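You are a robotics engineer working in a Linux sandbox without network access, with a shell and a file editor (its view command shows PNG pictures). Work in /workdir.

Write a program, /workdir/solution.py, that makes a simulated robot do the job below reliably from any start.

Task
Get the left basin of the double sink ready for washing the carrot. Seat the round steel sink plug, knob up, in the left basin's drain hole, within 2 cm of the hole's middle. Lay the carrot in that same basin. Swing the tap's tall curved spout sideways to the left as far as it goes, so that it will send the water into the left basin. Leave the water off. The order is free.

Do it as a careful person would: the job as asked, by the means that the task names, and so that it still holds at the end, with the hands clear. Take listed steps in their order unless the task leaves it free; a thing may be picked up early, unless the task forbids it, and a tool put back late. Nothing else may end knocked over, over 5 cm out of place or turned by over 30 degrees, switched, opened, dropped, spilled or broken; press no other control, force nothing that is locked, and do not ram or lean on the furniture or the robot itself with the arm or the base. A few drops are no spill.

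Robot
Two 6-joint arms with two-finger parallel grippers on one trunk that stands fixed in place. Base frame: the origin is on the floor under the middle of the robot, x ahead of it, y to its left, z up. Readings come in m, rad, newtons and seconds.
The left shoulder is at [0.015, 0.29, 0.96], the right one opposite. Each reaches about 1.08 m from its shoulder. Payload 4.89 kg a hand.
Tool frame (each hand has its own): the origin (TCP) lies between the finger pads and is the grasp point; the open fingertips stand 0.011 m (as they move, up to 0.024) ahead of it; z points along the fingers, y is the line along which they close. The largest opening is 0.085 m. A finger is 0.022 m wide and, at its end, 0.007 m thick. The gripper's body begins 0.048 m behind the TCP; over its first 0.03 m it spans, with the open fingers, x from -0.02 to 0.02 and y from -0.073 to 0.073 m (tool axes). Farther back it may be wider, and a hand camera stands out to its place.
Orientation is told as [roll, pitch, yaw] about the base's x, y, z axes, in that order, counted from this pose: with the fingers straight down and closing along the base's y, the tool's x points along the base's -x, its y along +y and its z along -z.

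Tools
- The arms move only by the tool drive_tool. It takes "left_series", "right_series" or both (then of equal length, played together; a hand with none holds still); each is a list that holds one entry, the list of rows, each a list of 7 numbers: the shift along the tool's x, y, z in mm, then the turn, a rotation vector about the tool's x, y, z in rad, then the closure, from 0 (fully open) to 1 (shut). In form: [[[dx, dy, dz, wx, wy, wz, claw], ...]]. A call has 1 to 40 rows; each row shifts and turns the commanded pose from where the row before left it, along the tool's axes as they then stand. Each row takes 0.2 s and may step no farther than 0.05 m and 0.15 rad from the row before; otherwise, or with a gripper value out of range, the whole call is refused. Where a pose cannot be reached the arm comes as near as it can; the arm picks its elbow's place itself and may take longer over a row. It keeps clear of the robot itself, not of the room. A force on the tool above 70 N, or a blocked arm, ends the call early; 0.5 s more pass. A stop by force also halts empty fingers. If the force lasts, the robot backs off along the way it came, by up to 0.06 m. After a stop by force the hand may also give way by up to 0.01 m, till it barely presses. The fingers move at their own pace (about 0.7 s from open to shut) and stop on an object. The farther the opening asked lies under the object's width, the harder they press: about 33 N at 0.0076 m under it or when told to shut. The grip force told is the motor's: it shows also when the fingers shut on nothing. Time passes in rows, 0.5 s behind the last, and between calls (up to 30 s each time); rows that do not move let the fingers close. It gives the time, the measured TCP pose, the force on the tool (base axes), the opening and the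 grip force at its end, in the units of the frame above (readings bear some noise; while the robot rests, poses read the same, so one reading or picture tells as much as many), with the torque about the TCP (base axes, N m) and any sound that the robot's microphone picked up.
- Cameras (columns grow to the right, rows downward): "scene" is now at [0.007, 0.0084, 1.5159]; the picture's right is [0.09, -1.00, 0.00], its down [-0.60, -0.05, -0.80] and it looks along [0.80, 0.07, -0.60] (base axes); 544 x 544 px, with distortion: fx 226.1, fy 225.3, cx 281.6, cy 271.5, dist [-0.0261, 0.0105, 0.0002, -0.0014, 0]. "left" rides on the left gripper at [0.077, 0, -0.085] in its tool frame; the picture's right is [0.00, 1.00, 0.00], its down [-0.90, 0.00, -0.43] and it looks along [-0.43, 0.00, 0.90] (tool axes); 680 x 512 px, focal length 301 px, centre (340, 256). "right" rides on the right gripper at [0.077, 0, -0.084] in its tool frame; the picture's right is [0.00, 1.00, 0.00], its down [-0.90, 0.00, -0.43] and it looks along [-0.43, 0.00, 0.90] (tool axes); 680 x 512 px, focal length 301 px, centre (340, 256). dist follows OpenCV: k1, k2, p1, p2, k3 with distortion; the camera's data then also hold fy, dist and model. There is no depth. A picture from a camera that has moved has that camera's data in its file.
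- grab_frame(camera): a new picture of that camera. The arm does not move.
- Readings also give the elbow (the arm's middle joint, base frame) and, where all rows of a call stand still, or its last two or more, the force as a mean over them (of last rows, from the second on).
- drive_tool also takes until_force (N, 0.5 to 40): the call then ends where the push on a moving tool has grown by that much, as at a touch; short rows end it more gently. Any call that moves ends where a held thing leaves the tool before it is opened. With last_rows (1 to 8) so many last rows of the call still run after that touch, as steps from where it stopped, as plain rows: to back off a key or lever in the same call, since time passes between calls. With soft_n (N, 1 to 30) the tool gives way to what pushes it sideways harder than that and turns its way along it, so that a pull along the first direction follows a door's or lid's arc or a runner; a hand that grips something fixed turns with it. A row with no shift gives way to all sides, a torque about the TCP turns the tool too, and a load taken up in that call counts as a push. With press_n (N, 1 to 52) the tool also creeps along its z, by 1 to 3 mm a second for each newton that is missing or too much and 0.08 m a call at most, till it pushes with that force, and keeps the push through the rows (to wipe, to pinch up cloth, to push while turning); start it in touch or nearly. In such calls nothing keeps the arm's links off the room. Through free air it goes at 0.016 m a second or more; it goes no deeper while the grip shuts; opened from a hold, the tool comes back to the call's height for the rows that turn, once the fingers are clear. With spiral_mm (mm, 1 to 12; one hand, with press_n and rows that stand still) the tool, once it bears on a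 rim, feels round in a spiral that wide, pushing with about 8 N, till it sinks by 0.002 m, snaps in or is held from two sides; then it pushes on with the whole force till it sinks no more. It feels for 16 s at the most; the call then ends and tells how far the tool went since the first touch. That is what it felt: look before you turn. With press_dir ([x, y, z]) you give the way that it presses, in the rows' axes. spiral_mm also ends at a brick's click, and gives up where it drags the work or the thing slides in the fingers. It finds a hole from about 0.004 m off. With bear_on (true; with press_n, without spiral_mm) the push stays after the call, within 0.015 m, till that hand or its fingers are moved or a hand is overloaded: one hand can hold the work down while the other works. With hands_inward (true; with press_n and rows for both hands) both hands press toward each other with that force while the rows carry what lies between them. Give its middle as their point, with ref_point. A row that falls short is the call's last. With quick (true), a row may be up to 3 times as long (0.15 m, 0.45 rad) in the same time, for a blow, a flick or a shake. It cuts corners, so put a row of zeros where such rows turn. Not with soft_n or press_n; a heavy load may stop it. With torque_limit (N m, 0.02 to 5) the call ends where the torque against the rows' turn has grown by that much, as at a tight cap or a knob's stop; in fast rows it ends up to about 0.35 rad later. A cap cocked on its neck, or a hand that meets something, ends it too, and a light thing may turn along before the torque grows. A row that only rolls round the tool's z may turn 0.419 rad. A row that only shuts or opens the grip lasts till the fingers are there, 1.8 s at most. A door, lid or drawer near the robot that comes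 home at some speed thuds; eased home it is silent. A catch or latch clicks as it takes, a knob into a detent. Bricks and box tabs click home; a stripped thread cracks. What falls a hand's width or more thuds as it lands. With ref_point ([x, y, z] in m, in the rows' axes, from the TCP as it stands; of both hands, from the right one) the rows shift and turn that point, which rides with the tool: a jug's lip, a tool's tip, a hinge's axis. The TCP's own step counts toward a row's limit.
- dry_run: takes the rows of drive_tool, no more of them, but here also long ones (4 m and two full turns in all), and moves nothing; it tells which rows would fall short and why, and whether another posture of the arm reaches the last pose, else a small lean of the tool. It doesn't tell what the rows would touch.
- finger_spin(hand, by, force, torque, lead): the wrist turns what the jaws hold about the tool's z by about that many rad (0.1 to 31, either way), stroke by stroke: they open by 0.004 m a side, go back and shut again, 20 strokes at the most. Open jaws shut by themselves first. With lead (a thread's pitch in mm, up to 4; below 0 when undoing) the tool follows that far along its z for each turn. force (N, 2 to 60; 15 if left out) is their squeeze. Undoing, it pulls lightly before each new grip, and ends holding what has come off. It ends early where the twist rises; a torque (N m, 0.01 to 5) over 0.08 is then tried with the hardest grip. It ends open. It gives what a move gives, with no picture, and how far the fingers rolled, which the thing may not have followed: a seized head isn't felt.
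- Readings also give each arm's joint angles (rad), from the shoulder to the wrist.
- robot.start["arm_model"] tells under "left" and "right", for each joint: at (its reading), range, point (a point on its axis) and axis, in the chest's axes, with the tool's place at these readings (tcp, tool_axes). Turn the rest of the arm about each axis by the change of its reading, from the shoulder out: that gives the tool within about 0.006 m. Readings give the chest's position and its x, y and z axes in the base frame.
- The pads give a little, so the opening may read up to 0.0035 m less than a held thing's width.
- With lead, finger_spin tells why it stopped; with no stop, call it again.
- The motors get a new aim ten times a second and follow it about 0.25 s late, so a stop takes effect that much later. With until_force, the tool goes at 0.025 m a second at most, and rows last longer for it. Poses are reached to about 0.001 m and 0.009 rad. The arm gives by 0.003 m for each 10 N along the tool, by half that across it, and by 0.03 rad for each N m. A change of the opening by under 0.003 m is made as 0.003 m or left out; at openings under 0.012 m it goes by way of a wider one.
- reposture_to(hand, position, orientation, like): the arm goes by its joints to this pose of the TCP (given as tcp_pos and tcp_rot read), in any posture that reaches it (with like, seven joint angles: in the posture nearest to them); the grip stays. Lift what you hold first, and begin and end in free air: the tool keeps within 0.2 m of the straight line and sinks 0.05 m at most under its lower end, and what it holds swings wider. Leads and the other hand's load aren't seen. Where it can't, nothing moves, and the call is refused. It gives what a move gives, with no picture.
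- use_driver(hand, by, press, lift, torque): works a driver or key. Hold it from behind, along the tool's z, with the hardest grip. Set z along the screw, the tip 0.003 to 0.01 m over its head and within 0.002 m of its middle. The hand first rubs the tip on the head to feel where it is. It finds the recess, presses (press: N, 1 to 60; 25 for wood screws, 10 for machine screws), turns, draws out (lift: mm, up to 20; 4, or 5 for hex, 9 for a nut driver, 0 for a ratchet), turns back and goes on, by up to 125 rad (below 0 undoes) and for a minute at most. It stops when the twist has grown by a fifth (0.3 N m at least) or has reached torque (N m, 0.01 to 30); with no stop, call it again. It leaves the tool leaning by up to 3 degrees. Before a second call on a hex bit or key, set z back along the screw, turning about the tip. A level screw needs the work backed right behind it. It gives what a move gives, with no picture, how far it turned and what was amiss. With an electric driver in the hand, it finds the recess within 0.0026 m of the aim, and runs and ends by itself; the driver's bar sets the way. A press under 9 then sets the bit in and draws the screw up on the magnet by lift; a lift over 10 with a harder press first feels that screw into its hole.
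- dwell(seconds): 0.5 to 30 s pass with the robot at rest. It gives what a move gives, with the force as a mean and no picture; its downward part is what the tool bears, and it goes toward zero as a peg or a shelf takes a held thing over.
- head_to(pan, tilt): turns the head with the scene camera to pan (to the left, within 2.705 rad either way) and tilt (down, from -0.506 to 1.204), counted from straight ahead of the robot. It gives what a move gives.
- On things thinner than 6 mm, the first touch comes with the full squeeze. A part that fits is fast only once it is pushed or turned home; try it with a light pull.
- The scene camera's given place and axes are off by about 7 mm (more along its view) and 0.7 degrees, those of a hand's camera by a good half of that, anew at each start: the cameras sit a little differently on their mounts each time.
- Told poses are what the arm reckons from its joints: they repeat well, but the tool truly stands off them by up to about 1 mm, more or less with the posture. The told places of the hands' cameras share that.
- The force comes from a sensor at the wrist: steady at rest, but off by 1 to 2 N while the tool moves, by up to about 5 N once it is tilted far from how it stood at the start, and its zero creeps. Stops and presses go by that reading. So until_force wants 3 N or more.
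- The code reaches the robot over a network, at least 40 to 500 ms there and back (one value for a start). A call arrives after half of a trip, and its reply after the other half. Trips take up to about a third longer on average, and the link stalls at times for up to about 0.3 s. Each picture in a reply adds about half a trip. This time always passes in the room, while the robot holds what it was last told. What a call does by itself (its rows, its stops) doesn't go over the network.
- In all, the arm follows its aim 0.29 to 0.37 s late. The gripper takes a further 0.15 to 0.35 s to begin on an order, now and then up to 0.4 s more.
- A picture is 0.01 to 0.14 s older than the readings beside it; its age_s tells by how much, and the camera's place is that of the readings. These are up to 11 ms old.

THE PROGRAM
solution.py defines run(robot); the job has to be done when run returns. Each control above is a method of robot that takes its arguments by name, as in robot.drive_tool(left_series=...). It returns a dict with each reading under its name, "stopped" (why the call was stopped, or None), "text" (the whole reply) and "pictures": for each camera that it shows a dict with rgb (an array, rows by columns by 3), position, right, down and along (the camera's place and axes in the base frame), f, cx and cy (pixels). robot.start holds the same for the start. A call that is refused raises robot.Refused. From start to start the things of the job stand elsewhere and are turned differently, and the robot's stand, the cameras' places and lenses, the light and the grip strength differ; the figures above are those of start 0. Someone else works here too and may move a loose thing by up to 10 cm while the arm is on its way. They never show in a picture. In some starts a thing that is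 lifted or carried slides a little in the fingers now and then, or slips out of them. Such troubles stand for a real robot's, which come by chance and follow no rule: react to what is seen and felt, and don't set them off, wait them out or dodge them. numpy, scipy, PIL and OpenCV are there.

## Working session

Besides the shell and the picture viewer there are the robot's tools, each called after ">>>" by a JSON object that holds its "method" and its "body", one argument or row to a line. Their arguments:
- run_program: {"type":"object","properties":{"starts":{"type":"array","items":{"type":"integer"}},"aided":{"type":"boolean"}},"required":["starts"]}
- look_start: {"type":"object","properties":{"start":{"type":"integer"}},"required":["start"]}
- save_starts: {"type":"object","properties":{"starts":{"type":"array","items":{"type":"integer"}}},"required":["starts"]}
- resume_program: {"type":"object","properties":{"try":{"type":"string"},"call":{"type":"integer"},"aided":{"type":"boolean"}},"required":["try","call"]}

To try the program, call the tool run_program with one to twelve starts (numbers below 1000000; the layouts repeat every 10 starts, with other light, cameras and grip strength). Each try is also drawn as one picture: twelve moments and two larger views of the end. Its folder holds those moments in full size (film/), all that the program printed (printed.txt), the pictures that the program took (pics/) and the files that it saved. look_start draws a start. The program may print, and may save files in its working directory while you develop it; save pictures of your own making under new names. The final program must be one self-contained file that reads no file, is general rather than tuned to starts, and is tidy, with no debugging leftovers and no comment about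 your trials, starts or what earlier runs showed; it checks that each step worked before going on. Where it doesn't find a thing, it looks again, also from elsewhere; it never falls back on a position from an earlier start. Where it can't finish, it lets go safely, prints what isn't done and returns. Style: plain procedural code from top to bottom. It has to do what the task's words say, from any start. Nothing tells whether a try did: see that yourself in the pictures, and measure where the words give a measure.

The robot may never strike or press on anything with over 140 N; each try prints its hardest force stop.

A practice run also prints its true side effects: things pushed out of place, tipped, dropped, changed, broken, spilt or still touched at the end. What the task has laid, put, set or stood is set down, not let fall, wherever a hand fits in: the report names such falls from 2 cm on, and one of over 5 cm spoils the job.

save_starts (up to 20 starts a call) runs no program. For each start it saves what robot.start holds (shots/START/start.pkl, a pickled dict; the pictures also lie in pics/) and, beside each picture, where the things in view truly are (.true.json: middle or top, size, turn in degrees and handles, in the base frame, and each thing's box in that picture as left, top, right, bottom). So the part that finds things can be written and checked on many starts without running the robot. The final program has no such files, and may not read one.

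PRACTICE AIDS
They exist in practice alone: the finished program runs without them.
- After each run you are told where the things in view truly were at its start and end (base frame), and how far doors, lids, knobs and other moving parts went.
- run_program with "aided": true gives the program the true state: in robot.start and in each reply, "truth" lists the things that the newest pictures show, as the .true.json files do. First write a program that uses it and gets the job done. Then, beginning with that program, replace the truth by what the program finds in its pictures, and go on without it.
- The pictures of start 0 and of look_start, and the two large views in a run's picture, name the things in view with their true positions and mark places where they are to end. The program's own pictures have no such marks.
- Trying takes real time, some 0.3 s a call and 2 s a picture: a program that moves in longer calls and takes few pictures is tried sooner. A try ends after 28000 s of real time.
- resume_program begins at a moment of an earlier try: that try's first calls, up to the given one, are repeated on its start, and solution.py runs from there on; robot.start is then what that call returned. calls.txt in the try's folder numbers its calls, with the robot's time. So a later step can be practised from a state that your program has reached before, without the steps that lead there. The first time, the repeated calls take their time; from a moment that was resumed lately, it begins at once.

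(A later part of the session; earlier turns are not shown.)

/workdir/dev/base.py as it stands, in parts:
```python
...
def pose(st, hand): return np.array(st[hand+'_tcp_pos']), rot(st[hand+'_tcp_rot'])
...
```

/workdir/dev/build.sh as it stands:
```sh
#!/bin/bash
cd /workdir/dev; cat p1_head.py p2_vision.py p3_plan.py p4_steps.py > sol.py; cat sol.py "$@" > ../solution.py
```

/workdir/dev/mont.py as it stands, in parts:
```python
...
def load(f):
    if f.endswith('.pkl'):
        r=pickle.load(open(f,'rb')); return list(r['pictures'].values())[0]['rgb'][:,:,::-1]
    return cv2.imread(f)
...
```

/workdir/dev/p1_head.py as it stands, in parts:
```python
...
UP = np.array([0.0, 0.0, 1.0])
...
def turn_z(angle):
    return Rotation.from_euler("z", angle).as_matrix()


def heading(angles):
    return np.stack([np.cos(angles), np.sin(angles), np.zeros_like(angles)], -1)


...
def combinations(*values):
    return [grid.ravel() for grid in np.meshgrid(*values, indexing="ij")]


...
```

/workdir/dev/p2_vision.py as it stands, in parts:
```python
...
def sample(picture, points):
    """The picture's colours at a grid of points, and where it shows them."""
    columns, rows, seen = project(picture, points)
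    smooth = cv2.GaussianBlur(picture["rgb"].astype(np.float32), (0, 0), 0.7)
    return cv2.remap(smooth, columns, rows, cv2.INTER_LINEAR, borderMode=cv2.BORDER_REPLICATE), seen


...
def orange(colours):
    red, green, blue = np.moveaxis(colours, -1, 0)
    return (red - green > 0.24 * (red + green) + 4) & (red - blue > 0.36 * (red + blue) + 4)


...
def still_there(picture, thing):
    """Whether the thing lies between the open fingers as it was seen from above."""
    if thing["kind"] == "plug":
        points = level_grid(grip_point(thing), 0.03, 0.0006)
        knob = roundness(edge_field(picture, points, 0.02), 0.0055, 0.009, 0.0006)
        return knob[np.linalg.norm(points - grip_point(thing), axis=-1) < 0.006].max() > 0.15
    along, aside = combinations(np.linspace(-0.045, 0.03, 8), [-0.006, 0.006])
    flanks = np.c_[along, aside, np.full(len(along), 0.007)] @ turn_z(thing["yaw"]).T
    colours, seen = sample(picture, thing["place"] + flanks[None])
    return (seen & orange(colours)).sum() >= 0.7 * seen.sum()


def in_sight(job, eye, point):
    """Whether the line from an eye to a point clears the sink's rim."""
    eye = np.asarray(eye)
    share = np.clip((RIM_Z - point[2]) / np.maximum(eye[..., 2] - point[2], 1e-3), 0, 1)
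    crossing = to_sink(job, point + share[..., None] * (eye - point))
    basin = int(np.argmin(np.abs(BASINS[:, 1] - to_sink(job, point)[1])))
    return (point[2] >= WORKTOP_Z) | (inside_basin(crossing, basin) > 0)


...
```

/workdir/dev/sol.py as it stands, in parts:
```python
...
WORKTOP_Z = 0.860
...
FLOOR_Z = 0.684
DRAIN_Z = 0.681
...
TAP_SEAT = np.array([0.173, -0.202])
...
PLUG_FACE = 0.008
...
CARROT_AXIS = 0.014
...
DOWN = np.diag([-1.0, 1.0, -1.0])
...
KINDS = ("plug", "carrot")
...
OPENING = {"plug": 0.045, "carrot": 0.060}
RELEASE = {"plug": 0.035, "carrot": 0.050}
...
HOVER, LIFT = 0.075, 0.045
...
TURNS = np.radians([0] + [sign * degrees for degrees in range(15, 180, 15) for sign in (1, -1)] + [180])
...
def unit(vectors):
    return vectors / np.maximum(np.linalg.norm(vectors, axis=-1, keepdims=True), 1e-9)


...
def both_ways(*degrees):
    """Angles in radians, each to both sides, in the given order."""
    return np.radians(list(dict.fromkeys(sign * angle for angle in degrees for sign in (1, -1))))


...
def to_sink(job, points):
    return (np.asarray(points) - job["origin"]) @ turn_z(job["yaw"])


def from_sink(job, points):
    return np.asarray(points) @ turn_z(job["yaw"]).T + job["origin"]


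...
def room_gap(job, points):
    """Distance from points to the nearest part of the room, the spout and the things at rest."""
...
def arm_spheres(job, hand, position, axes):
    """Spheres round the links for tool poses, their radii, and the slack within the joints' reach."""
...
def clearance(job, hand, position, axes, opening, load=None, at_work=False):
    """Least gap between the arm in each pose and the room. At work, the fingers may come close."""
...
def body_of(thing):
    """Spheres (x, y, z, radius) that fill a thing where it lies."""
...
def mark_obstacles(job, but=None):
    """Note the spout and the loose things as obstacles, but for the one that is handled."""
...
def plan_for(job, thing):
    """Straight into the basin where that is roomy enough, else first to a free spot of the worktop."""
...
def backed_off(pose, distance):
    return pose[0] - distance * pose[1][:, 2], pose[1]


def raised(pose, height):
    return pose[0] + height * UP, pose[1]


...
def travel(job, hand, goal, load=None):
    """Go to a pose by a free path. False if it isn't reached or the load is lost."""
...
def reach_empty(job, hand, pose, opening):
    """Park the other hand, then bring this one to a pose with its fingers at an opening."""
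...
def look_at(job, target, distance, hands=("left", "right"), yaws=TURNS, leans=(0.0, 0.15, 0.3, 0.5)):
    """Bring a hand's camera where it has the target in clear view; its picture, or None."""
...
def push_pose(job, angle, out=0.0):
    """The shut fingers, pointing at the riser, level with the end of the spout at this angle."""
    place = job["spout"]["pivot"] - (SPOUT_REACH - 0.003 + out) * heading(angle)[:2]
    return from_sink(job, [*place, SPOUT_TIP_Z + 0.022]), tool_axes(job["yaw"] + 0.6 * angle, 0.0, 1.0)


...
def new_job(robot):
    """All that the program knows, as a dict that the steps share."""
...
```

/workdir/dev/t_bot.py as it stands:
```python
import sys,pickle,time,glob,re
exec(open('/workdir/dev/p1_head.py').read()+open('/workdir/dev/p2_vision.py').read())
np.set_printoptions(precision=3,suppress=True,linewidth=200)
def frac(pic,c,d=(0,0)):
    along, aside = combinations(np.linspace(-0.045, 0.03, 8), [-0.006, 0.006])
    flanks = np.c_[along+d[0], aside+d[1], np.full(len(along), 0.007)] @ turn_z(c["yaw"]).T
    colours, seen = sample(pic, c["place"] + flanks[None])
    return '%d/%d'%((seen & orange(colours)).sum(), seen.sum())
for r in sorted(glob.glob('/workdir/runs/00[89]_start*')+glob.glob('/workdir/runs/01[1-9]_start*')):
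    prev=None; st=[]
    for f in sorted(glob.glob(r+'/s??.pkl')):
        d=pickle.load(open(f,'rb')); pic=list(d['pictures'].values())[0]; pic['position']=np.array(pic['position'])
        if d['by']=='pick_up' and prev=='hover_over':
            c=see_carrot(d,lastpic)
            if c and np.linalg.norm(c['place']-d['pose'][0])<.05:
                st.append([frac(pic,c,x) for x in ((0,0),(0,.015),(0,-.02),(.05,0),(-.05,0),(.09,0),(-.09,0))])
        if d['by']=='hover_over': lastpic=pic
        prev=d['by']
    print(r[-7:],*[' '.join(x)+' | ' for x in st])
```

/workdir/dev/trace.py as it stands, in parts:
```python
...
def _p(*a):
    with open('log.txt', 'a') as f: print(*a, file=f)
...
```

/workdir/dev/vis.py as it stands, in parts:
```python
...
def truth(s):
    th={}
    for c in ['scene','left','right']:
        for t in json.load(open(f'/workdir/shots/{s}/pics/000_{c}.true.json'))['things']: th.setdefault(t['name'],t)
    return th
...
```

```bash
cd /workdir; python - <<'E'
s=open('dev/p2_vision.py').read()
old=s[s.index("    along, aside = combinations(np.linspace(-0.045"):s.index("def in_sight")]
new='''    skin = orange(picture["rgb"].astype(np.float32)).astype(np.uint8)
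    with_stem = cv2.morphologyEx(skin, cv2.MORPH_CLOSE, np.ones((81, 81), np.uint8))
    ridge = np.linspace(-0.045, 0.03, 10)[None, :, None] * heading(thing["yaw"]) + 0.003 * UP
    covered, seen = sample(dict(picture, rgb=with_stem), thing["place"] + ridge)
    return (covered * seen).sum() >= 0.75 * seen.sum()


'''
s=s.replace(old,new); open('dev/p2_vision.py','w').write(s)
s=open('dev/t_bot.py').read()
a=s.index("def frac"); b=s.index("for r in")
s=s[:a]+'''def frac(pic,c,d=(0,0)):
    skin = orange(pic["rgb"].astype(np.float32)).astype(np.uint8)
    with_stem = cv2.morphologyEx(skin, cv2.MORPH_CLOSE, np.ones((81, 81), np.uint8))
    ridge = np.linspace(-0.045, 0.03, 10)[None, :, None] * heading(c["yaw"]) + 0.003 * UP+turn_z(c['yaw'])@[*d,0]
    covered, seen = sample(dict(pic, rgb=with_stem), c["place"] + ridge)
    return '%.0f/%d'%((covered*seen).sum(), seen.sum())
'''+s[b:]
open('dev/t_bot.py','w').write(s)
E
python dev/t_bot.py
```

```text
_start0 10/10 3/10 1/10 9/10 6/10 4/9 1/10 |  10/10 1/10 0/10 7/10 8/10 2/7 3/8 | 
_start1 10/10 1/10 0/10 9/10 10/10 4/10 5/5 | 
_start3 10/10 1/10 0/10 10/10 9/9 10/10 4/4 | 
_start4 10/10 0/10 0/10 10/10 9/9 5/10 5/5 | 
_start5 10/10 1/10 1/10 8/10 10/10 3/6 6/6 | 
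start12 10/10 0/10 0/10 8/10 10/10 3/10 5/5 | 
_start6 10/10 2/10 0/10 7/10 9/10 2/7 4/9 | 
_start7 10/10 1/10 0/10 7/9 10/10 2/5 5/9 | 
_start8 10/10 2/10 0/10 7/10 8/10 2/7 4/9 | 
_start9 10/10 0/10 0/10 8/10 9/9 3/10 5/5 | 
start10 10/10 10/10 3/10 8/10 5/10 4/8 0/10 |  10/10 10/10 3/10 8/10 5/10 4/8 0/10 |  10/10 2/10 0/10 9/10 5/10 4/10 0/10 |  10/10 4/10 0/10 7/10 8/10 2/7 3/8 | 
start11 10/10 0/10 0/10 8/10 10/10 4/10 5/5 | 
start13 10/10 2/10 0/10 10/10 10/10 10/10 6/6 | 
start14 10/10 0/10 0/10 8/10 10/10 3/10 6/6 | 
start15 10/10 0/10 0/10 7/9 10/10 2/4 5/8 | 
start16 10/10 2/10 0/10 7/10 9/10 2/7 4/9 | 
start17 10/10 6/10 1/10 8/10 10/10 3/7 10/10 | 
start18 10/10 1/10 0/10 7/10 9/10 2/7 4/9 | 
```

```bash
cd /workdir; cat dev/t_moved.py; python - <<'E'
import json,glob
for s in range(10):
    f=glob.glob(f'shots/{s}/**/*scene*.true.json',recursive=True)
    d=json.load(open(f[0]))
    if s==0: print(json.dumps(d)[:1800])
E
```

```text
import sys,time; sys.path.insert(0,'/workdir/dev')
import vis
from sol import *
class Rb: pass
kind=sys.argv[1]
for s in map(int,sys.argv[2]):
    r=Rb(); r.start=vis.pickle.load(open(f'/workdir/shots/{s}/start.pkl','rb')); T=vis.truth(s)
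    job=new_job(r); job['drain']=np.array([*T['left plug hole']['top'][:2],DRAIN_Z]); job['origin']=job['drain']*[1,1,0]
    job['spout']={'pivot':TAP_SEAT,'angle':.35}
    a=np.radians(T['carrot']['yaw'])
    base={'plug':dict(kind='plug',place=np.array([*T['sink plug']['centre'][:2],.868]),yaw=0,level=WORKTOP_Z),'carrot':dict(kind='carrot',place=np.array([*T['carrot']['centre'][:2],.874])+.025*np.array([np.cos(a),np.sin(a),0]),yaw=a,level=WORKTOP_Z)}
    for R in (.05,.1):
        out=[]
        for d in np.radians(np.arange(0,360,30)):
            job['things']=dict(base); th=job['things'][kind]=dict(base[kind],place=base[kind]['place']+R*np.array([np.cos(d),np.sin(d),0]))
            if kind=='carrot': job['things']['plug']=dict(base['plug'],place=job['drain']+PLUG_FACE*UP)
            b=to_sink(job,body_of(th)[:,:3])
            if b[:,0].max()>WALL-.01 or (inside_basin(b,0)>-.01).any() or to_sink(job,th['place'])[0]<WORKTOP_FRONT+.02: out.append('  . '); continue
            mark_obstacles(job,kind); p=plan_for(job,th)
            out.append('NONE' if not p else '%s%.1f'%(('s' if p['spot'] else ' ') if p['hand']=='left' else 'R',p['total']))
        print(s,R,*out,flush=True)
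{"time_s": 0.0, "things": [{"name": "sink plug", "centre": [0.366, 0.401, 0.874], "size": [0.066, 0.064, 0.028], "yaw": -23.0, "tilt": 0, "foot_top_z": [0.86, 0.888], "handles": [[0.366, 0.401, 0.884]], "box": [155, 351, 183, 376]}, {"name": "left plug hole", "top": [0.557, -0.032, 0.68], "size": [0.024, 0.024], "yaw": -90.0}, {"name": "carrot", "centre": [0.769, 0.418, 0.876], "size": [0.167, 0.033, 0.032], "yaw": -173.0, "tilt": 0, "foot_top_z": [0.86, 0.892], "box": [202, 272, 215, 295]}, {"name": "left sink basin", "top": [0.557, -0.032, 0.684], "size": [0.255, 0.272], "yaw": -90.0}, {"name": "tap spout", "centre": [0.687, -0.249, 1.131], "handles": [[0.666, -0.257, 1.205]], "moves": "turns", "axis": [0.0, 0.0, 1.0], "pivot": [0.73, -0.234, 0.95], "now": 20.0, "shut_open": [20.0, -45.0], "box": [359, 226, 404, 284]}]}
```

```bash
cd /workdir; cat dev/vis.py | head -30; python - <<'E'
import sys; sys.path.insert(0,'/workdir/dev')
import vis, numpy as np
for s in range(10):
    T=vis.truth(s); d=np.array(T['left plug hole']['top'][:2])
    print(s,d,'plug',(np.array(T['sink plug']['centre'][:2])-d).round(3),'carrot',(np.array(T['carrot']['centre'][:2])-d).round(3),T['carrot']['yaw'],'spout',T['tap spout']['now'],T['tap spout']['shut_open'], T['left plug hole']['yaw'])
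E
```

```text
import sys; sys.path.insert(0,'/workdir/dev')
from base import *
def P(f,cam=None):
    r=pickle.load(open(f,'rb'))['pictures']
    return r[cam] if cam else list(r.values())[0]
def project(pic, pts):
    d=np.asarray(pts,float)-pic['position']
    z=np.maximum(d@np.asarray(pic['along']),1e-3)
    x,y=d@np.asarray(pic['right'])/z,d@np.asarray(pic['down'])/z
    if 'dist' in pic:
        k1,k2,p1,p2,k3=pic['dist']; r=np.minimum(x*x+y*y,4); g=1+r*(k1+r*(k2+r*k3))
        x,y=x*g+2*p1*x*y+p2*(r+2*x*x),y*g+p1*(r+2*y*y)+2*p2*x*y
    return np.stack([pic['cx']+pic['f']*x,pic['cy']+pic.get('fy',pic['f'])*y],-1)
def rect(pic,fn,a,b,res,grid=.05):
    A,B=np.meshgrid(np.arange(a[0],a[1],res),np.arange(b[0],b[1],res),indexing='ij')
    uv=project(pic,fn(A,B)).astype(np.float32)
    im=cv2.remap(pic['rgb'],uv[...,0]-.5,uv[...,1]-.5,cv2.INTER_CUBIC)[:,:,::-1].copy()
    if grid:
        for v in np.arange(np.ceil(a[0]/grid)*grid,a[1],grid):
            i=int(round((v-a[0])/res)); cv2.putText(im,'%.2f'%v,(0,i),0,.35,(0,255,255),1)
            for w in np.arange(np.ceil(b[0]/grid)*grid,b[1],grid):
                j=int(round((w-b[0])/res)); cv2.circle(im,(j,i),1,(0,255,0),-1)
        for w in np.arange(np.ceil(b[0]/grid)*grid,b[1],grid):
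            cv2.putText(im,'%.2f'%w,(int(round((w-b[0])/res))-12,10),0,.35,(0,255,255),1)
    return im
def top(z): return lambda A,B: np.stack([A,B,A*0+z],-1)
def side(ims,axis=1):
    n=max(i.shape[1-axis] for i in ims)
    return np.concatenate([np.pad(i,((0,n-i.shape[0]),(0,0),(0,0)) if axis==1 else ((0,0),(0,n-i.shape[1]),(0,0))) for i in ims],axis)
import glob
0 [ 0.557 -0.032] plug [-0.191  0.433] carrot [0.212 0.45 ] -173.0 spout 20.0 [20.0, -45.0] -90.0
1 [ 0.557 -0.032] plug [-0.05   0.428] carrot [0.211 0.3  ] -13.0 spout 20.0 [20.0, -45.0] -90.0
2 [ 0.557 -0.032] plug [-0.26   0.266] carrot [-0.161  0.514] -48.0 spout 20.0 [20.0, -45.0] -90.0
3 [ 0.557 -0.032] plug [-0.113  0.36 ] carrot [0.182 0.366] 36.0 spout 20.0 [20.0, -45.0] -90.0
4 [ 0.807 -0.082] plug [-0.264  0.269] carrot [-0.117  0.463] -86.0 spout 20.0 [20.0, -45.0] -90.0
5 [ 0.557 -0.032] plug [-0.238  0.467] carrot [0.174 0.36 ] -78.0 spout 20.0 [20.0, -45.0] -90.0
6 [ 0.557 -0.032] plug [-0.254  0.456] carrot [0.03  0.288] 158.0 spout 20.0 [20.0, -45.0] -90.0
7 [ 0.557 -0.032] plug [-0.235  0.343] carrot [0.161 0.416] -114.0 spout 20.0 [20.0, -45.0] -90.0
8 [0.557 0.019] plug [-0.244  0.36 ] carrot [0.074 0.401] -124.0 spout 20.0 [20.0, -45.0] -90.0
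9 [ 0.557 -0.032] plug [-0.124  0.36 ] carrot [0.022 0.422] -9.0 spout 20.0 [20.0, -45.0] -90.0
```

```bash
cd /workdir; dev/build.sh trace.py; cat > dev/t_rand.py <<'E'
import sys,time,pickle
exec(open('/workdir/dev/sol.py').read())
class Rb: pass
rng=np.random.default_rng(int(sys.argv[1])); far=len(sys.argv)>3
def setpose(job,hand,pose):
    job['now'][hand+'_tcp_pos']=pose[0]; job['now'][hand+'_tcp_rot']=Rotation.from_matrix(pose[1]@DOWN).as_euler('xyz')
def drive(job,hand,poses,*a,**k): setpose(job,hand,poses[-1]); return True
def set_fingers(job,hand,o): job['opening'][hand]=o; job['now'][hand+'_grip_width']=o or .02
def snap(job,c): return {'x':1}
for n in range(int(sys.argv[2])):
    r=Rb(); r.start=pickle.load(open(f'/workdir/shots/{rng.integers(10)}/start.pkl','rb')); job=new_job(r); job['now']=dict(r.start)
    st=[.557+rng.choice([0,0,.05,.1,.15,.2,.25]) if far else .557,-.032+rng.choice([0,0,.05,-.05,-.1,.1])]
    job['drain']=np.array([*st,DRAIN_Z]); job['origin']=job['drain']*[1,1,0]; job['spout']={'pivot':TAP_SEAT,'angle':.35}
    while True:
        umax=.23-(st[0]-.557)
        p=[rng.uniform(-.27,umax),rng.uniform(.27,.52)]; c=[rng.uniform(-.25,umax),rng.uniform(.27,.52)]; a=rng.uniform(-np.pi,np.pi)
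        W={'plug':dict(kind='plug',place=from_sink(job,[*p,.868]),yaw=0,level=WORKTOP_Z),'carrot':dict(kind='carrot',place=from_sink(job,[*c,.874])+.025*heading(a),yaw=a,level=WORKTOP_Z)}
        b=body_of(W['carrot']); bs=to_sink(job,b[:,:3]); job['obstacles']=[]
        if np.linalg.norm(b[:,:3]-W['plug']['place'],axis=1).min()>.08 and bs[:,1].min()>.25 and bs[:,0].min()>-.3 and room_gap(job,b[:,:3]+.02*UP).min()>.02 and room_gap(job,W['plug']['place']+.05*UP)>.045: break
    job['things']=dict(W); mark_obstacles(job); out=[]
    for yaw in (-.15,.35):
        if not look_at(job,from_sink(job,[*TAP_SEAT,1.1]),.44,('right',),yaw+both_ways(0,6),(1.,.8,1.2)): out.append('NOSPOUTVIEW')
    for dist,yaw in ((0.38, 0.0), (0.2, 1.3), (0.2, -1.3)):
        if not look_at(job,job['drain'],dist,('left',),TURNS+yaw): out.append('NODRAINVIEW')
    for kind in KINDS:
        for it in range(3):
            mark_obstacles(job,kind); pl=plan_for(job,job['things'][kind])
            if not pl: out.append(kind+' NOPLAN'); break
            mark_obstacles(job); h=pl['hand']
            if not reach_empty(job,h,backed_off(pl['pose'],HOVER),OPENING[kind]): out.append(kind+' NOPATH'); job['failed grasps'].append(pl['pose']); continue
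            th=job['things'][kind]; job['things'][kind]=None; mark_obstacles(job); set_fingers(job,h,0); drive(job,h,[backed_off(pl['pose'],LIFT/abs(pl['pose'][1][2,2]))])
            ok=travel(job,h,raised(pl['rest'],LIFT),pl['load'])
            out.append('%s %s %.1f l%d %s%s'%(kind,h[0],pl['total'],np.degrees(pl['lean']),'spot' if pl['spot'] else '','' if ok else ' NOCARRY'))
            set_fingers(job,h,RELEASE[kind])
            if not ok: job['things'][kind]=th; job['failed grasps'].append(pl['pose']); continue
            drive(job,h,[backed_off(pl['rest'],HOVER)])
            pts=pl['rest'][0]+pl['load'][:,:3]@pl['rest'][1].T
            if kind=='plug': pos,yaw=pts[:8].mean(0),0
            else: d=unit(pts[-1]-pts[0]); yaw=np.arctan2(d[1],d[0]); pos=pts[-1]-.045*d
            lev=WORKTOP_Z if pl['spot'] else FLOOR_Z; pos[2]=lev+(PLUG_FACE if kind=='plug' else CARROT_AXIS)
            job['things'][kind]=dict(kind=kind,place=pos,yaw=yaw,level=lev)
            if not pl['spot']: break
    mark_obstacles(job)
    if not reach_empty(job,'right',push_pose(job,.73,.07),0.): out.append('NOPUSH')
    g=[clearance(job,'right',*push_pose(job,x),0.,at_work=True) for x in (.73,.3,0,-.4,-.7)]
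    sl=min(arm_spheres(job,'right',*push_pose(job,x))[2] for x in (.73,.3,0,-.4,-.7))
    if sl<0: out.append('NOSLACK')
    print(np.round(st,2),'p',np.round(p,2),'c',np.round(c,2),int(np.degrees(a)),'|',' | '.join(out),flush=True)
E
(timeout 560 python dev/t_rand.py 1 60 > /tmp/r1.txt 2>&1 &  timeout 560 python dev/t_rand.py 2 60 far > /tmp/r2.txt 2>&1; wait); wc -l /tmp/r?.txt; grep -h -E "NO|Error|Trace" /tmp/r1.txt /tmp/r2.txt; grep -c spot /tmp/r?.txt
```

```text
   60 /tmp/r1.txt
   60 /tmp/r2.txt
  120 total
[ 0.56 -0.13] p [0.15 0.36] c [0.2  0.47] 172 | plug r 1.2 l8  | carrot NOPLAN
[ 0.56 -0.13] p [-0.01  0.29] c [0.22 0.44] -21 | plug l 0.0 l0  | carrot NOPLAN
/tmp/r1.txt:3
/tmp/r2.txt:0
```

>>> {"method": "run_program", "body": {
  "starts": [19,20,21,22,23,24,25,26,27,28,29,30]
}}

```text
start 19: the program ran to its end; ended at 162 s after 63 calls; force stops 0; side effects: none; picture: runs/012_start19/film.png
truly, at the start (base frame, m): sink plug middle [0.433, 0.328, 0.874], turned 37.0 degrees; left plug hole top [0.557, -0.032, 0.68], turned -90.0 degrees; carrot middle [0.579, 0.39, 0.876], turned -9.0 degrees; left sink basin top [0.557, -0.032, 0.684], turned -90.0 degrees; tap spout middle [0.687, -0.25, 1.131], turned to 20.0 degrees (shut 20.0, open -45.0)
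truly, at the end (base frame, m): sink plug middle [0.556, -0.032, 0.694], turned 37.0 degrees; left plug hole top [0.557, -0.032, 0.68], turned -90.0 degrees; carrot middle [0.577, 0.043, 0.7], turned -15.0 degrees; left sink basin top [0.557, -0.032, 0.684], turned -90.0 degrees; tap spout middle [0.701, -0.199, 1.131], turned to -50.0 degrees (shut 20.0, open -45.0); bin liner middle [0.672, 0.568, 1.132]; scrap bin middle [0.672, 0.568, 1.102], turned -90.0 degrees
truly, parts that move: tap spout turns from 20 (shut) to -45 (open) degrees: 20 at the start, -50 to 20 on the way, -50 at the end; tap lever turns from 0 (shut) to 35 (open) degrees: 0 at the start, 0 to 0 on the way, 0 at the end; tap temperature knob turns from 0 (shut) to 80 (open) degrees: 0 at the start, 0 to 0 on the way, 0 at the end; tip-out tray turns from 0 (shut) to 40 (open) degrees: -0 at the start, -0 to -0 on the way, -0 at the end; utensil drawer slides from 0 (shut) to 380 (open) mm: 0 at the start, 0 to 0 on the way, 0 at the end
Done: the left basin is ready.

start 20: the program ran to its end; ended at 165 s after 69 calls; force stops 0; side effects: none; picture: runs/012_start20/film.png
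truly, at the start (base frame, m): sink plug middle [0.366, 0.401, 0.874], turned -23.0 degrees; left plug hole top [0.557, -0.032, 0.68], turned -90.0 degrees; carrot middle [0.769, 0.418, 0.876], turned -173.0 degrees; left sink basin top [0.557, -0.032, 0.684], turned -90.0 degrees; tap spout middle [0.687, -0.25, 1.131], turned to 20.0 degrees (shut 20.0, open -45.0)
truly, at the end (base frame, m): sink plug middle [0.557, -0.031, 0.694], turned -23.0 degrees; left plug hole top [0.557, -0.032, 0.68], turned -90.0 degrees; carrot middle [0.539, -0.106, 0.7], turned 165.0 degrees; left sink basin top [0.557, -0.032, 0.684], turned -90.0 degrees; tap spout middle [0.701, -0.199, 1.131], turned to -50.0 degrees (shut 20.0, open -45.0); bin liner middle [0.672, 0.568, 1.132]; scrap bin middle [0.672, 0.568, 1.102], turned -90.0 degrees
truly, parts that move: tap spout turns from 20 (shut) to -45 (open) degrees: 20 at the start, -50 to 20 on the way, -50 at the end; tap lever turns from 0 (shut) to 35 (open) degrees: 0 at the start, 0 to 0 on the way, 0 at the end; tap temperature knob turns from 0 (shut) to 80 (open) degrees: 0 at the start, 0 to 0 on the way, 0 at the end; tip-out tray turns from 0 (shut) to 40 (open) degrees: -0 at the start, -0 to -0 on the way, -0 at the end; utensil drawer slides from 0 (shut) to 380 (open) mm: 0 at the start, 0 to 0 on the way, 0 at the end
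Done: the left basin is ready.

start 21: the program ran to its end; ended at 174 s after 67 calls; force stops 0; side effects: none; picture: runs/012_start21/film.png
truly, at the start (base frame, m): sink plug middle [0.507, 0.396, 0.874], turned 147.0 degrees; left plug hole top [0.557, -0.032, 0.68], turned -90.0 degrees; carrot middle [0.768, 0.268, 0.876], turned -13.0 degrees; left sink basin top [0.557, -0.032, 0.684], turned -90.0 degrees; tap spout middle [0.687, -0.249, 1.131], turned to 20.0 degrees (shut 20.0, open -45.0)
truly, at the end (base frame, m): sink plug middle [0.557, -0.032, 0.694], turned 149.0 degrees; left plug hole top [0.557, -0.032, 0.68], turned -90.0 degrees; carrot middle [0.578, 0.04, 0.7], turned -15.0 degrees; left sink basin top [0.557, -0.032, 0.684], turned -90.0 degrees; tap spout middle [0.701, -0.199, 1.131], turned to -50.0 degrees (shut 20.0, open -45.0); bin liner middle [0.672, 0.569, 1.132]; scrap bin middle [0.672, 0.568, 1.102], turned -90.0 degrees
truly, parts that move: tap spout turns from 20 (shut) to -45 (open) degrees: 20 at the start, -50 to 20 on the way, -50 at the end; tap lever turns from 0 (shut) to 35 (open) degrees: 0 at the start, 0 to 0 on the way, 0 at the end; tap temperature knob turns from 0 (shut) to 80 (open) degrees: 0 at the start, 0 to 0 on the way, 0 at the end; tip-out tray turns from 0 (shut) to 40 (open) degrees: -0 at the start, -0 to -0 on the way, -0 at the end; utensil drawer slides from 0 (shut) to 380 (open) mm: 0 at the start, 0 to 0 on the way, 0 at the end
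Done: the left basin is ready.

start 22: the program ran to its end; ended at 153 s after 56 calls; force stops 0; side effects: none; picture: runs/012_start22/film.png
truly, at the start (base frame, m): sink plug middle [0.297, 0.234, 0.874], turned -83.0 degrees; left plug hole top [0.557, -0.032, 0.68], turned -90.0 degrees; carrot middle [0.396, 0.482, 0.876], turned -48.0 degrees; left sink basin top [0.557, -0.032, 0.684], turned -90.0 degrees; tap spout middle [0.687, -0.25, 1.131], turned to 20.0 degrees (shut 20.0, open -45.0)
truly, at the end (base frame, m): sink plug middle [0.557, -0.033, 0.694], turned -83.0 degrees; left plug hole top [0.557, -0.032, 0.68], turned -90.0 degrees; carrot middle [0.612, 0.023, 0.7], turned -45.0 degrees; left sink basin top [0.557, -0.032, 0.684], turned -90.0 degrees; tap spout middle [0.701, -0.199, 1.131], turned to -50.0 degrees (shut 20.0, open -45.0); bin liner middle [0.672, 0.568, 1.132]; scrap bin middle [0.672, 0.568, 1.102], turned -90.0 degrees
truly, parts that move: tap spout turns from 20 (shut) to -45 (open) degrees: 20 at the start, -50 to 20 on the way, -50 at the end; tap lever turns from 0 (shut) to 35 (open) degrees: 0 at the start, 0 to 0 on the way, 0 at the end; tap temperature knob turns from 0 (shut) to 80 (open) degrees: 0 at the start, 0 to 0 on the way, 0 at the end; tip-out tray turns from 0 (shut) to 40 (open) degrees: -0 at the start, -0 to -0 on the way, -0 at the end; utensil drawer slides from 0 (shut) to 380 (open) mm: 0 at the start, 0 to 0 on the way, 0 at the end
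Done: the left basin is ready.

start 23: the program ran to its end; ended at 147 s after 60 calls; force stops 0; side effects: none; picture: runs/012_start23/film.png
truly, at the start (base frame, m): sink plug middle [0.444, 0.328, 0.874], turned 117.0 degrees; left plug hole top [0.557, -0.032, 0.68], turned -90.0 degrees; carrot middle [0.739, 0.334, 0.876], turned 36.0 degrees; left sink basin top [0.557, -0.032, 0.684], turned -90.0 degrees; tap spout middle [0.687, -0.25, 1.131], turned to 20.0 degrees (shut 20.0, open -45.0)
truly, at the end (base frame, m): sink plug middle [0.558, -0.031, 0.694], turned 118.0 degrees; left plug hole top [0.557, -0.032, 0.68], turned -90.0 degrees; carrot middle [0.483, -0.009, 0.7], turned 75.0 degrees; left sink basin top [0.557, -0.032, 0.684], turned -90.0 degrees; tap spout middle [0.701, -0.199, 1.131], turned to -50.0 degrees (shut 20.0, open -45.0); bin liner middle [0.672, 0.568, 1.132]; scrap bin middle [0.672, 0.568, 1.102], turned -90.0 degrees
truly, parts that move: tap spout turns from 20 (shut) to -45 (open) degrees: 20 at the start, -50 to 20 on the way, -50 at the end; tap lever turns from 0 (shut) to 35 (open) degrees: 0 at the start, 0 to 0 on the way, 0 at the end; tap temperature knob turns from 0 (shut) to 80 (open) degrees: 0 at the start, 0 to 0 on the way, 0 at the end; tip-out tray turns from 0 (shut) to 40 (open) degrees: -0 at the start, -0 to -0 on the way, -0 at the end; utensil drawer slides from 0 (shut) to 380 (open) mm: 0 at the start, 0 to 0 on the way, 0 at the end
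Done: the left basin is ready.

start 24: the program ran to its end; ended at 166 s after 68 calls; force stops 0; side effects: none; picture: runs/012_start24/film.png
truly, at the start (base frame, m): sink plug middle [0.543, 0.187, 0.874], turned 120.0 degrees; left plug hole top [0.807, -0.082, 0.68], turned -90.0 degrees; carrot middle [0.69, 0.381, 0.876], turned -86.0 degrees; left sink basin top [0.807, -0.082, 0.684], turned -90.0 degrees; tap spout middle [0.937, -0.3, 1.131], turned to 20.0 degrees (shut 20.0, open -45.0)
truly, at the end (base frame, m): sink plug middle [0.809, -0.082, 0.695], turned 129.0 degrees; left plug hole top [0.807, -0.082, 0.68], turned -90.0 degrees; carrot middle [0.729, -0.083, 0.7], turned -89.0 degrees; left sink basin top [0.807, -0.082, 0.684], turned -90.0 degrees; tap spout middle [0.951, -0.249, 1.131], turned to -50.0 degrees (shut 20.0, open -45.0)
truly, parts that move: tap spout turns from 20 (shut) to -45 (open) degrees: 20 at the start, -50 to 20 on the way, -50 at the end; tap lever turns from 0 (shut) to 35 (open) degrees: 0 at the start, 0 to 0 on the way, 0 at the end; tap temperature knob turns from 0 (shut) to 80 (open) degrees: 0 at the start, 0 to 0 on the way, 0 at the end; tip-out tray turns from 0 (shut) to 40 (open) degrees: -0 at the start, -0 to -0 on the way, -0 at the end; utensil drawer slides from 0 (shut) to 380 (open) mm: 0 at the start, 0 to 0 on the way, 0 at the end
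Done: the left basin is ready.

start 25: the program ran to its end; ended at 149 s after 59 calls; force stops 0; side effects: none; picture: runs/012_start25/film.png
truly, at the start (base frame, m): sink plug middle [0.319, 0.435, 0.874], turned -175.0 degrees; left plug hole top [0.557, -0.032, 0.68], turned -90.0 degrees; carrot middle [0.731, 0.328, 0.876], turned -78.0 degrees; left sink basin top [0.557, -0.032, 0.684], turned -90.0 degrees; tap spout middle [0.687, -0.25, 1.131], turned to 20.0 degrees (shut 20.0, open -45.0)
truly, at the end (base frame, m): sink plug middle [0.557, -0.032, 0.694], turned -174.0 degrees; left plug hole top [0.557, -0.032, 0.68], turned -90.0 degrees; carrot middle [0.478, -0.03, 0.7], turned -90.0 degrees; left sink basin top [0.557, -0.032, 0.684], turned -90.0 degrees; tap spout middle [0.701, -0.199, 1.131], turned to -50.0 degrees (shut 20.0, open -45.0); bin liner middle [0.672, 0.568, 1.132]; scrap bin middle [0.672, 0.568, 1.102], turned -90.0 degrees
truly, parts that move: tap spout turns from 20 (shut) to -45 (open) degrees: 20 at the start, -50 to 20 on the way, -50 at the end; tap lever turns from 0 (shut) to 35 (open) degrees: 0 at the start, 0 to 0 on the way, 0 at the end; tap temperature knob turns from 0 (shut) to 80 (open) degrees: 0 at the start, 0 to 0 on the way, 0 at the end; tip-out tray turns from 0 (shut) to 40 (open) degrees: -0 at the start, -0 to -0 on the way, -0 at the end; utensil drawer slides from 0 (shut) to 380 (open) mm: 0 at the start, 0 to 0 on the way, 0 at the end
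Done: the left basin is ready.

start 26: the program ran to its end; ended at 157 s after 64 calls; force stops 0; side effects: none; picture: runs/012_start26/film.png
truly, at the start (base frame, m): sink plug middle [0.303, 0.424, 0.874], turned -144.0 degrees; left plug hole top [0.557, -0.032, 0.68], turned -90.0 degrees; carrot middle [0.587, 0.256, 0.876], turned 158.0 degrees; left sink basin top [0.557, -0.032, 0.684], turned -90.0 degrees; tap spout middle [0.687, -0.249, 1.131], turned to 20.0 degrees (shut 20.0, open -45.0)
truly, at the end (base frame, m): sink plug middle [0.556, -0.032, 0.694], turned -147.0 degrees; left plug hole top [0.557, -0.032, 0.68], turned -90.0 degrees; carrot middle [0.52, -0.1, 0.7], turned 150.0 degrees; left sink basin top [0.557, -0.032, 0.684], turned -90.0 degrees; tap spout middle [0.701, -0.199, 1.131], turned to -50.0 degrees (shut 20.0, open -45.0); bin liner middle [0.672, 0.569, 1.132]; scrap bin middle [0.672, 0.568, 1.102], turned -90.0 degrees
truly, parts that move: tap spout turns from 20 (shut) to -45 (open) degrees: 20 at the start, -50 to 20 on the way, -50 at the end; tap lever turns from 0 (shut) to 35 (open) degrees: 0 at the start, 0 to 0 on the way, 0 at the end; tap temperature knob turns from 0 (shut) to 80 (open) degrees: 0 at the start, 0 to 0 on the way, 0 at the end; tip-out tray turns from 0 (shut) to 40 (open) degrees: -0 at the start, -0 to -0 on the way, -0 at the end; utensil drawer slides from 0 (shut) to 380 (open) mm: 0 at the start, 0 to 0 on the way, 0 at the end
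Done: the left basin is ready.

start 27: the program ran to its end; ended at 171 s after 66 calls; force stops 0; side effects: none; picture: runs/012_start27/film.png
truly, at the start (base frame, m): sink plug middle [0.322, 0.311, 0.874], turned 128.0 degrees; left plug hole top [0.557, -0.032, 0.68], turned -90.0 degrees; carrot middle [0.718, 0.384, 0.876], turned -114.0 degrees; left sink basin top [0.557, -0.032, 0.684], turned -90.0 degrees; tap spout middle [0.687, -0.25, 1.131], turned to 20.0 degrees (shut 20.0, open -45.0)
truly, at the end (base frame, m): sink plug middle [0.557, -0.032, 0.694], turned 128.0 degrees; left plug hole top [0.557, -0.032, 0.68], turned -90.0 degrees; carrot middle [0.488, 0.014, 0.7], turned -120.0 degrees; left sink basin top [0.557, -0.032, 0.684], turned -90.0 degrees; tap spout middle [0.701, -0.199, 1.131], turned to -50.0 degrees (shut 20.0, open -45.0); bin liner middle [0.672, 0.568, 1.132]; scrap bin middle [0.672, 0.568, 1.102], turned -90.0 degrees
truly, parts that move: tap spout turns from 20 (shut) to -45 (open) degrees: 20 at the start, -50 to 20 on the way, -50 at the end; tap lever turns from 0 (shut) to 35 (open) degrees: 0 at the start, 0 to 0 on the way, 0 at the end; tap temperature knob turns from 0 (shut) to 80 (open) degrees: 0 at the start, 0 to 0 on the way, 0 at the end; tip-out tray turns from 0 (shut) to 40 (open) degrees: -0 at the start, -0 to -0 on the way, -0 at the end; utensil drawer slides from 0 (shut) to 380 (open) mm: 0 at the start, 0 to 0 on the way, 0 at the end
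Done: the left basin is ready.

start 28: the program ran to its end; ended at 154 s after 56 calls; force stops 0; side effects: none; picture: runs/012_start28/film.png
truly, at the start (base frame, m): sink plug middle [0.313, 0.379, 0.874], turned 145.0 degrees; left plug hole top [0.557, 0.018, 0.68], turned -90.0 degrees; carrot middle [0.631, 0.42, 0.876], turned -124.0 degrees; left sink basin top [0.557, 0.018, 0.684], turned -90.0 degrees; tap spout middle [0.687, -0.2, 1.131], turned to 20.0 degrees (shut 20.0, open -45.0)
truly, at the end (base frame, m): sink plug middle [0.557, 0.018, 0.694], turned 145.0 degrees; left plug hole top [0.557, 0.018, 0.68], turned -90.0 degrees; carrot middle [0.49, 0.058, 0.7], turned -119.0 degrees; left sink basin top [0.557, 0.018, 0.684], turned -90.0 degrees; tap spout middle [0.701, -0.149, 1.131], turned to -50.0 degrees (shut 20.0, open -45.0); bin liner middle [0.672, 0.618, 1.132]; scrap bin middle [0.672, 0.618, 1.102], turned -90.0 degrees
truly, parts that move: tap spout turns from 20 (shut) to -45 (open) degrees: 20 at the start, -50 to 20 on the way, -50 at the end; tap lever turns from 0 (shut) to 35 (open) degrees: 0 at the start, 0 to 0 on the way, 0 at the end; tap temperature knob turns from 0 (shut) to 80 (open) degrees: 0 at the start, 0 to 0 on the way, 0 at the end; tip-out tray turns from 0 (shut) to 40 (open) degrees: -0 at the start, -0 to -0 on the way, -0 at the end; utensil drawer slides from 0 (shut) to 380 (open) mm: 0 at the start, 0 to 0 on the way, 0 at the end
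Done: the left basin is ready.

start 29: the program ran to its end; ended at 157 s after 60 calls; force stops 0; side effects: none; picture: runs/012_start29/film.png
truly, at the start (base frame, m): sink plug middle [0.433, 0.328, 0.874], turned 37.0 degrees; left plug hole top [0.557, -0.032, 0.68], turned -90.0 degrees; carrot middle [0.579, 0.39, 0.876], turned -9.0 degrees; left sink basin top [0.557, -0.032, 0.684], turned -90.0 degrees; tap spout middle [0.687, -0.25, 1.131], turned to 20.0 degrees (shut 20.0, open -45.0)
truly, at the end (base frame, m): sink plug middle [0.556, -0.032, 0.694], turned 37.0 degrees; left plug hole top [0.557, -0.032, 0.68], turned -90.0 degrees; carrot middle [0.578, 0.044, 0.7], turned -14.0 degrees; left sink basin top [0.557, -0.032, 0.684], turned -90.0 degrees; tap spout middle [0.701, -0.199, 1.131], turned to -50.0 degrees (shut 20.0, open -45.0); bin liner middle [0.672, 0.568, 1.132]; scrap bin middle [0.672, 0.568, 1.102], turned -90.0 degrees
truly, parts that move: tap spout turns from 20 (shut) to -45 (open) degrees: 20 at the start, -50 to 20 on the way, -50 at the end; tap lever turns from 0 (shut) to 35 (open) degrees: 0 at the start, 0 to 0 on the way, 0 at the end; tap temperature knob turns from 0 (shut) to 80 (open) degrees: 0 at the start, 0 to 0 on the way, 0 at the end; tip-out tray turns from 0 (shut) to 40 (open) degrees: -0 at the start, -0 to -0 on the way, -0 at the end; utensil drawer slides from 0 (shut) to 380 (open) mm: 0 at the start, 0 to 0 on the way, 0 at the end
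Done: the left basin is ready.

start 30: the program ran to its end; ended at 185 s after 69 calls; force stops 0; side effects: none; picture: runs/012_start30/film.png
truly, at the start (base frame, m): sink plug middle [0.366, 0.401, 0.874], turned -23.0 degrees; left plug hole top [0.557, -0.032, 0.68], turned -90.0 degrees; carrot middle [0.769, 0.418, 0.876], turned -173.0 degrees; left sink basin top [0.557, -0.032, 0.684], turned -90.0 degrees; tap spout middle [0.687, -0.25, 1.131], turned to 20.0 degrees (shut 20.0, open -45.0)
truly, at the end (base frame, m): sink plug middle [0.557, -0.033, 0.694], turned -23.0 degrees; left plug hole top [0.557, -0.032, 0.68], turned -90.0 degrees; carrot middle [0.54, 0.045, 0.7], turned -164.0 degrees; left sink basin top [0.557, -0.032, 0.684], turned -90.0 degrees; tap spout middle [0.701, -0.199, 1.131], turned to -50.0 degrees (shut 20.0, open -45.0); bin liner middle [0.672, 0.568, 1.132]; scrap bin middle [0.672, 0.568, 1.102], turned -90.0 degrees
truly, parts that move: tap spout turns from 20 (shut) to -45 (open) degrees: 20 at the start, -50 to 20 on the way, -50 at the end; tap lever turns from 0 (shut) to 35 (open) degrees: 0 at the start, 0 to 0 on the way, 0 at the end; tap temperature knob turns from 0 (shut) to 80 (open) degrees: 0 at the start, 0 to 0 on the way, 0 at the end; tip-out tray turns from 0 (shut) to 40 (open) degrees: -0 at the start, -0 to -0 on the way, -0 at the end; utensil drawer slides from 0 (shut) to 380 (open) mm: 0 at the start, 0 to 0 on the way, 0 at the end
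Done: the left basin is ready.
```

```bash
cd /workdir; cat dev/ev.sh dev/lg.sh; dev/ev.sh runs/012*
```

```text
#!/bin/bash
# events of runs
for r in "$@"; do r=${r#runs/}; e=$(dev/lg.sh $r "FAILED|NOT THERE|left the tool|(pick_up|set_down|swing_spout|find_spout|find_drain) .*False|find_thing|plan_for \[\] None|blocked|above" | cut -c1-140); [ -n "$e" ] && echo "== $r" && echo "$e"; done; true
#!/bin/bash
# usage: lg.sh run pattern
cut -c1-230 runs/$1/log.txt | sed "s/'level': //; s/'place': //; s/stopped in row/STOP/; s/(.* hand): the force on the tool changed.*//; s/, '\[..\]'//g; s/'yaw': 0.0, //; s/; the commanded.*//" | grep -E "${2:-.}"
== 012_start19
   12.2 TRAVEL FAILED right [0.4333, -0.333, 1.2519] [0.4327, -0.3247, 1.2517]
== 012_start20
87.7 s11 find_thing ['carrot'] {[0.4825, 0.3175, 0.874], 0.86, 'yaw': 3.132, 'score': 0.922} 
== 012_start21
   54.8 drive left [0.4935, 0.2013, 0.9388] [0.4, 0.3, -0.1] w 0.0  STOP 11 (left hand): the held thing left the tool
   54.8 TRAVEL FAILED left [0.5568, -0.032, 0.7605] [0.4935, 0.2013, 0.9388]
54.8 s08 set_down ['plug'] False 
54.8 s09 find_thing ['plug'] {[0.4928, 0.2386, 0.868], 0.86, 'score': 0.918} 
== 012_start24
   NOT THERE plug
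48.4 s08 pick_up ['plug'] False 
48.4 s09 find_thing ['plug'] {[0.6221, 0.2426, 0.868], 0.86, 'score': 1.024} 
== 012_start26
   NOT THERE plug
45.2 s07 pick_up ['plug'] False 
45.2 s08 find_thing ['plug'] {[0.361, 0.4897, 0.868], 0.86, 'score': 1.058} 
== 012_start27
   NOT THERE plug
47.6 s07 pick_up ['plug'] False 
47.6 s09 find_thing ['plug'] {[0.3967, 0.2752, 0.868], 0.86, 'score': 0.958} 
== 012_start30
98.8 s11 find_thing ['carrot'] {[0.4823, 0.3078, 0.874], 0.86, 'yaw': -2.876, 'score': 0.915} 
```

```bash
cd /workdir; cat > dev/x_drop.py <<'E'


_rng = None
_left = {'plug': 2, 'carrot': 3}
_sd = set_down
def set_down(job, kind, plan, pose):
    global _rng
    if _rng is None: _rng = np.random.default_rng(int(job['robot'].start['pictures']['scene']['rgb'].sum()))
    if _left[kind] and plan['spot'] is None:
        _left[kind] -= 1
        v = _rng.uniform(0.0, 0.13 if kind == 'plug' else 0.22)
        p = from_sink(job, [-v * _rng.uniform(0, 0.8), v, 0.94])
        if travel(job, plan['hand'], (p, pose[1]), plan['load']):
            _p('DROP', kind, to_sink(job, p).round(3))
            set_fingers(job, plan['hand'], 0.05); set_fingers(job, plan['hand'], 0.0)
            r = job['robot'].grab_frame(camera='left')
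            _p('TRUTH', [(t['name'], t.get('centre'), t.get('yaw'), t.get('tilt')) for t in r.get('truth', []) if t['name'] in ('carrot', 'sink plug')])
            return False
    return _sd(job, kind, plan, pose)
E
dev/build.sh trace.py x_drop.py; grep -n "truth" runs/010_start9/*.txt | head -3; python -c "
import ast;ast.parse(open('/workdir/solution.py').read())"
```

```text
(no output)
```

>>> {"method": "run_program", "body": {
  "starts": [1,4,7,9],
  "aided": true
}}

```text
start 1: the program ran to its end; ended at 282 s after 123 calls; force stops 0; side effects: plug left was dropped, not set down; carrot was dropped, not set down; carrot was let fall 24 cm into its place; picture: runs/013_start1/film.png
truly, at the start (base frame, m): sink plug middle [0.507, 0.396, 0.874], turned 147.0 degrees; left plug hole top [0.557, -0.032, 0.68], turned -90.0 degrees; carrot middle [0.768, 0.268, 0.876], turned -13.0 degrees; left sink basin top [0.557, -0.032, 0.684], turned -90.0 degrees; tap spout middle [0.687, -0.25, 1.131], turned to 20.0 degrees (shut 20.0, open -45.0)
truly, at the end (base frame, m): sink plug middle [0.557, -0.032, 0.694], turned 149.0 degrees; left plug hole top [0.557, -0.032, 0.68], turned -90.0 degrees; carrot middle [0.594, 0.032, 0.694], turned -25.0 degrees; left sink basin top [0.557, -0.032, 0.684], turned -90.0 degrees; tap spout middle [0.701, -0.199, 1.131], turned to -50.0 degrees (shut 20.0, open -45.0); bin liner middle [0.672, 0.568, 1.132]; scrap bin middle [0.672, 0.568, 1.102], turned -90.0 degrees
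truly, parts that move: tap spout turns from 20 (shut) to -45 (open) degrees: 20 at the start, -50 to 20 on the way, -50 at the end; tap lever turns from 0 (shut) to 35 (open) degrees: 0 at the start, 0 to 0 on the way, 0 at the end; tap temperature knob turns from 0 (shut) to 80 (open) degrees: 0 at the start, 0 to 0 on the way, 0 at the end; tip-out tray turns from 0 (shut) to 40 (open) degrees: -0 at the start, -0 to -0 on the way, -0 at the end; utensil drawer slides from 0 (shut) to 380 (open) mm: 0 at the start, 0 to 0 on the way, 0 at the end
Done: the left basin is ready.

start 4: the program ran to its end; ended at 247 s after 119 calls; force stops 0; side effects: plug left was dropped, not set down; picture: runs/013_start4/film.png
truly, at the start (base frame, m): sink plug middle [0.543, 0.187, 0.874], turned 120.0 degrees; left plug hole top [0.807, -0.082, 0.68], turned -90.0 degrees; carrot middle [0.69, 0.381, 0.876], turned -86.0 degrees; left sink basin top [0.807, -0.082, 0.684], turned -90.0 degrees; tap spout middle [0.937, -0.3, 1.131], turned to 20.0 degrees (shut 20.0, open -45.0)
truly, at the end (base frame, m): sink plug middle [0.808, -0.082, 0.694], turned 121.0 degrees; left plug hole top [0.807, -0.082, 0.68], turned -90.0 degrees; carrot middle [0.745, -0.099, 0.697], turned 106.0 degrees; left sink basin top [0.807, -0.082, 0.684], turned -90.0 degrees; tap spout middle [0.951, -0.249, 1.131], turned to -50.0 degrees (shut 20.0, open -45.0)
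truly, parts that move: tap spout turns from 20 (shut) to -45 (open) degrees: 20 at the start, -50 to 20 on the way, -50 at the end; tap lever turns from 0 (shut) to 35 (open) degrees: 0 at the start, 0 to 0 on the way, 0 at the end; tap temperature knob turns from 0 (shut) to 80 (open) degrees: 0 at the start, 0 to 0 on the way, 0 at the end; tip-out tray turns from 0 (shut) to 40 (open) degrees: -0 at the start, -0 to -0 on the way, -0 at the end; utensil drawer slides from 0 (shut) to 380 (open) mm: 0 at the start, 0 to 0 on the way, 0 at the end
Done: the left basin is ready.

start 7: the program ran to its end; ended at 306 s after 198 calls; force stops 0; side effects: plug left tipped; carrot was dropped, not set down; plug left was dropped, not set down; carrot was let fall 21 cm into its place; picture: runs/013_start7/film.png
truly, at the start (base frame, m): sink plug middle [0.322, 0.311, 0.874], turned 128.0 degrees; left plug hole top [0.557, -0.032, 0.68], turned -90.0 degrees; carrot middle [0.718, 0.384, 0.876], turned -114.0 degrees; left sink basin top [0.557, -0.032, 0.684], turned -90.0 degrees; tap spout middle [0.687, -0.25, 1.131], turned to 20.0 degrees (shut 20.0, open -45.0)
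truly, at the end (base frame, m): sink plug middle [0.544, -0.033, 0.695], turned 89.0 degrees; left plug hole top [0.557, -0.032, 0.68], turned -90.0 degrees; carrot middle [0.531, 0.098, 0.7], turned -173.0 degrees; left sink basin top [0.557, -0.032, 0.684], turned -90.0 degrees; tap spout middle [0.701, -0.199, 1.131], turned to -50.0 degrees (shut 20.0, open -45.0); bin liner middle [0.672, 0.568, 1.132]; scrap bin middle [0.672, 0.568, 1.102], turned -90.0 degrees
truly, parts that move: tap spout turns from 20 (shut) to -45 (open) degrees: 20 at the start, -50 to 20 on the way, -50 at the end; tap lever turns from 0 (shut) to 35 (open) degrees: 0 at the start, 0 to 0 on the way, 0 at the end; tap temperature knob turns from 0 (shut) to 80 (open) degrees: 0 at the start, 0 to 0 on the way, 0 at the end; tip-out tray turns from 0 (shut) to 40 (open) degrees: -0 at the start, -0 to -0 on the way, -0 at the end; utensil drawer slides from 0 (shut) to 380 (open) mm: 0 at the start, 0 to 0 on the way, 0 at the end
Not done: the plug is not seated in the left drain; the carrot is not laid in the left basin

start 9: the program ran to its end; ended at 257 s after 130 calls; force stops 0; side effects: plug left was dropped, not set down; picture: runs/013_start9/film.png
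truly, at the start (base frame, m): sink plug middle [0.433, 0.328, 0.874], turned 37.0 degrees; left plug hole top [0.557, -0.032, 0.68], turned -90.0 degrees; carrot middle [0.579, 0.39, 0.876], turned -9.0 degrees; left sink basin top [0.557, -0.032, 0.684], turned -90.0 degrees; tap spout middle [0.687, -0.25, 1.131], turned to 20.0 degrees (shut 20.0, open -45.0)
truly, at the end (base frame, m): sink plug middle [0.558, -0.031, 0.694], turned 38.0 degrees; left plug hole top [0.557, -0.032, 0.68], turned -90.0 degrees; carrot middle [0.48, -0.03, 0.7], turned 92.0 degrees; left sink basin top [0.557, -0.032, 0.684], turned -90.0 degrees; tap spout middle [0.701, -0.199, 1.131], turned to -50.0 degrees (shut 20.0, open -45.0); bin liner middle [0.672, 0.568, 1.132]; scrap bin middle [0.672, 0.568, 1.102], turned -90.0 degrees
truly, parts that move: tap spout turns from 20 (shut) to -45 (open) degrees: 20 at the start, -50 to 20 on the way, -50 at the end; tap lever turns from 0 (shut) to 35 (open) degrees: 0 at the start, 0 to 0 on the way, 0 at the end; tap temperature knob turns from 0 (shut) to 80 (open) degrees: 0 at the start, 0 to 0 on the way, 0 at the end; tip-out tray turns from 0 (shut) to 40 (open) degrees: -0 at the start, -0 to -0 on the way, -0 at the end; utensil drawer slides from 0 (shut) to 380 (open) mm: 0 at the start, 0 to 0 on the way, 0 at the end
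Done: the left basin is ready.
```

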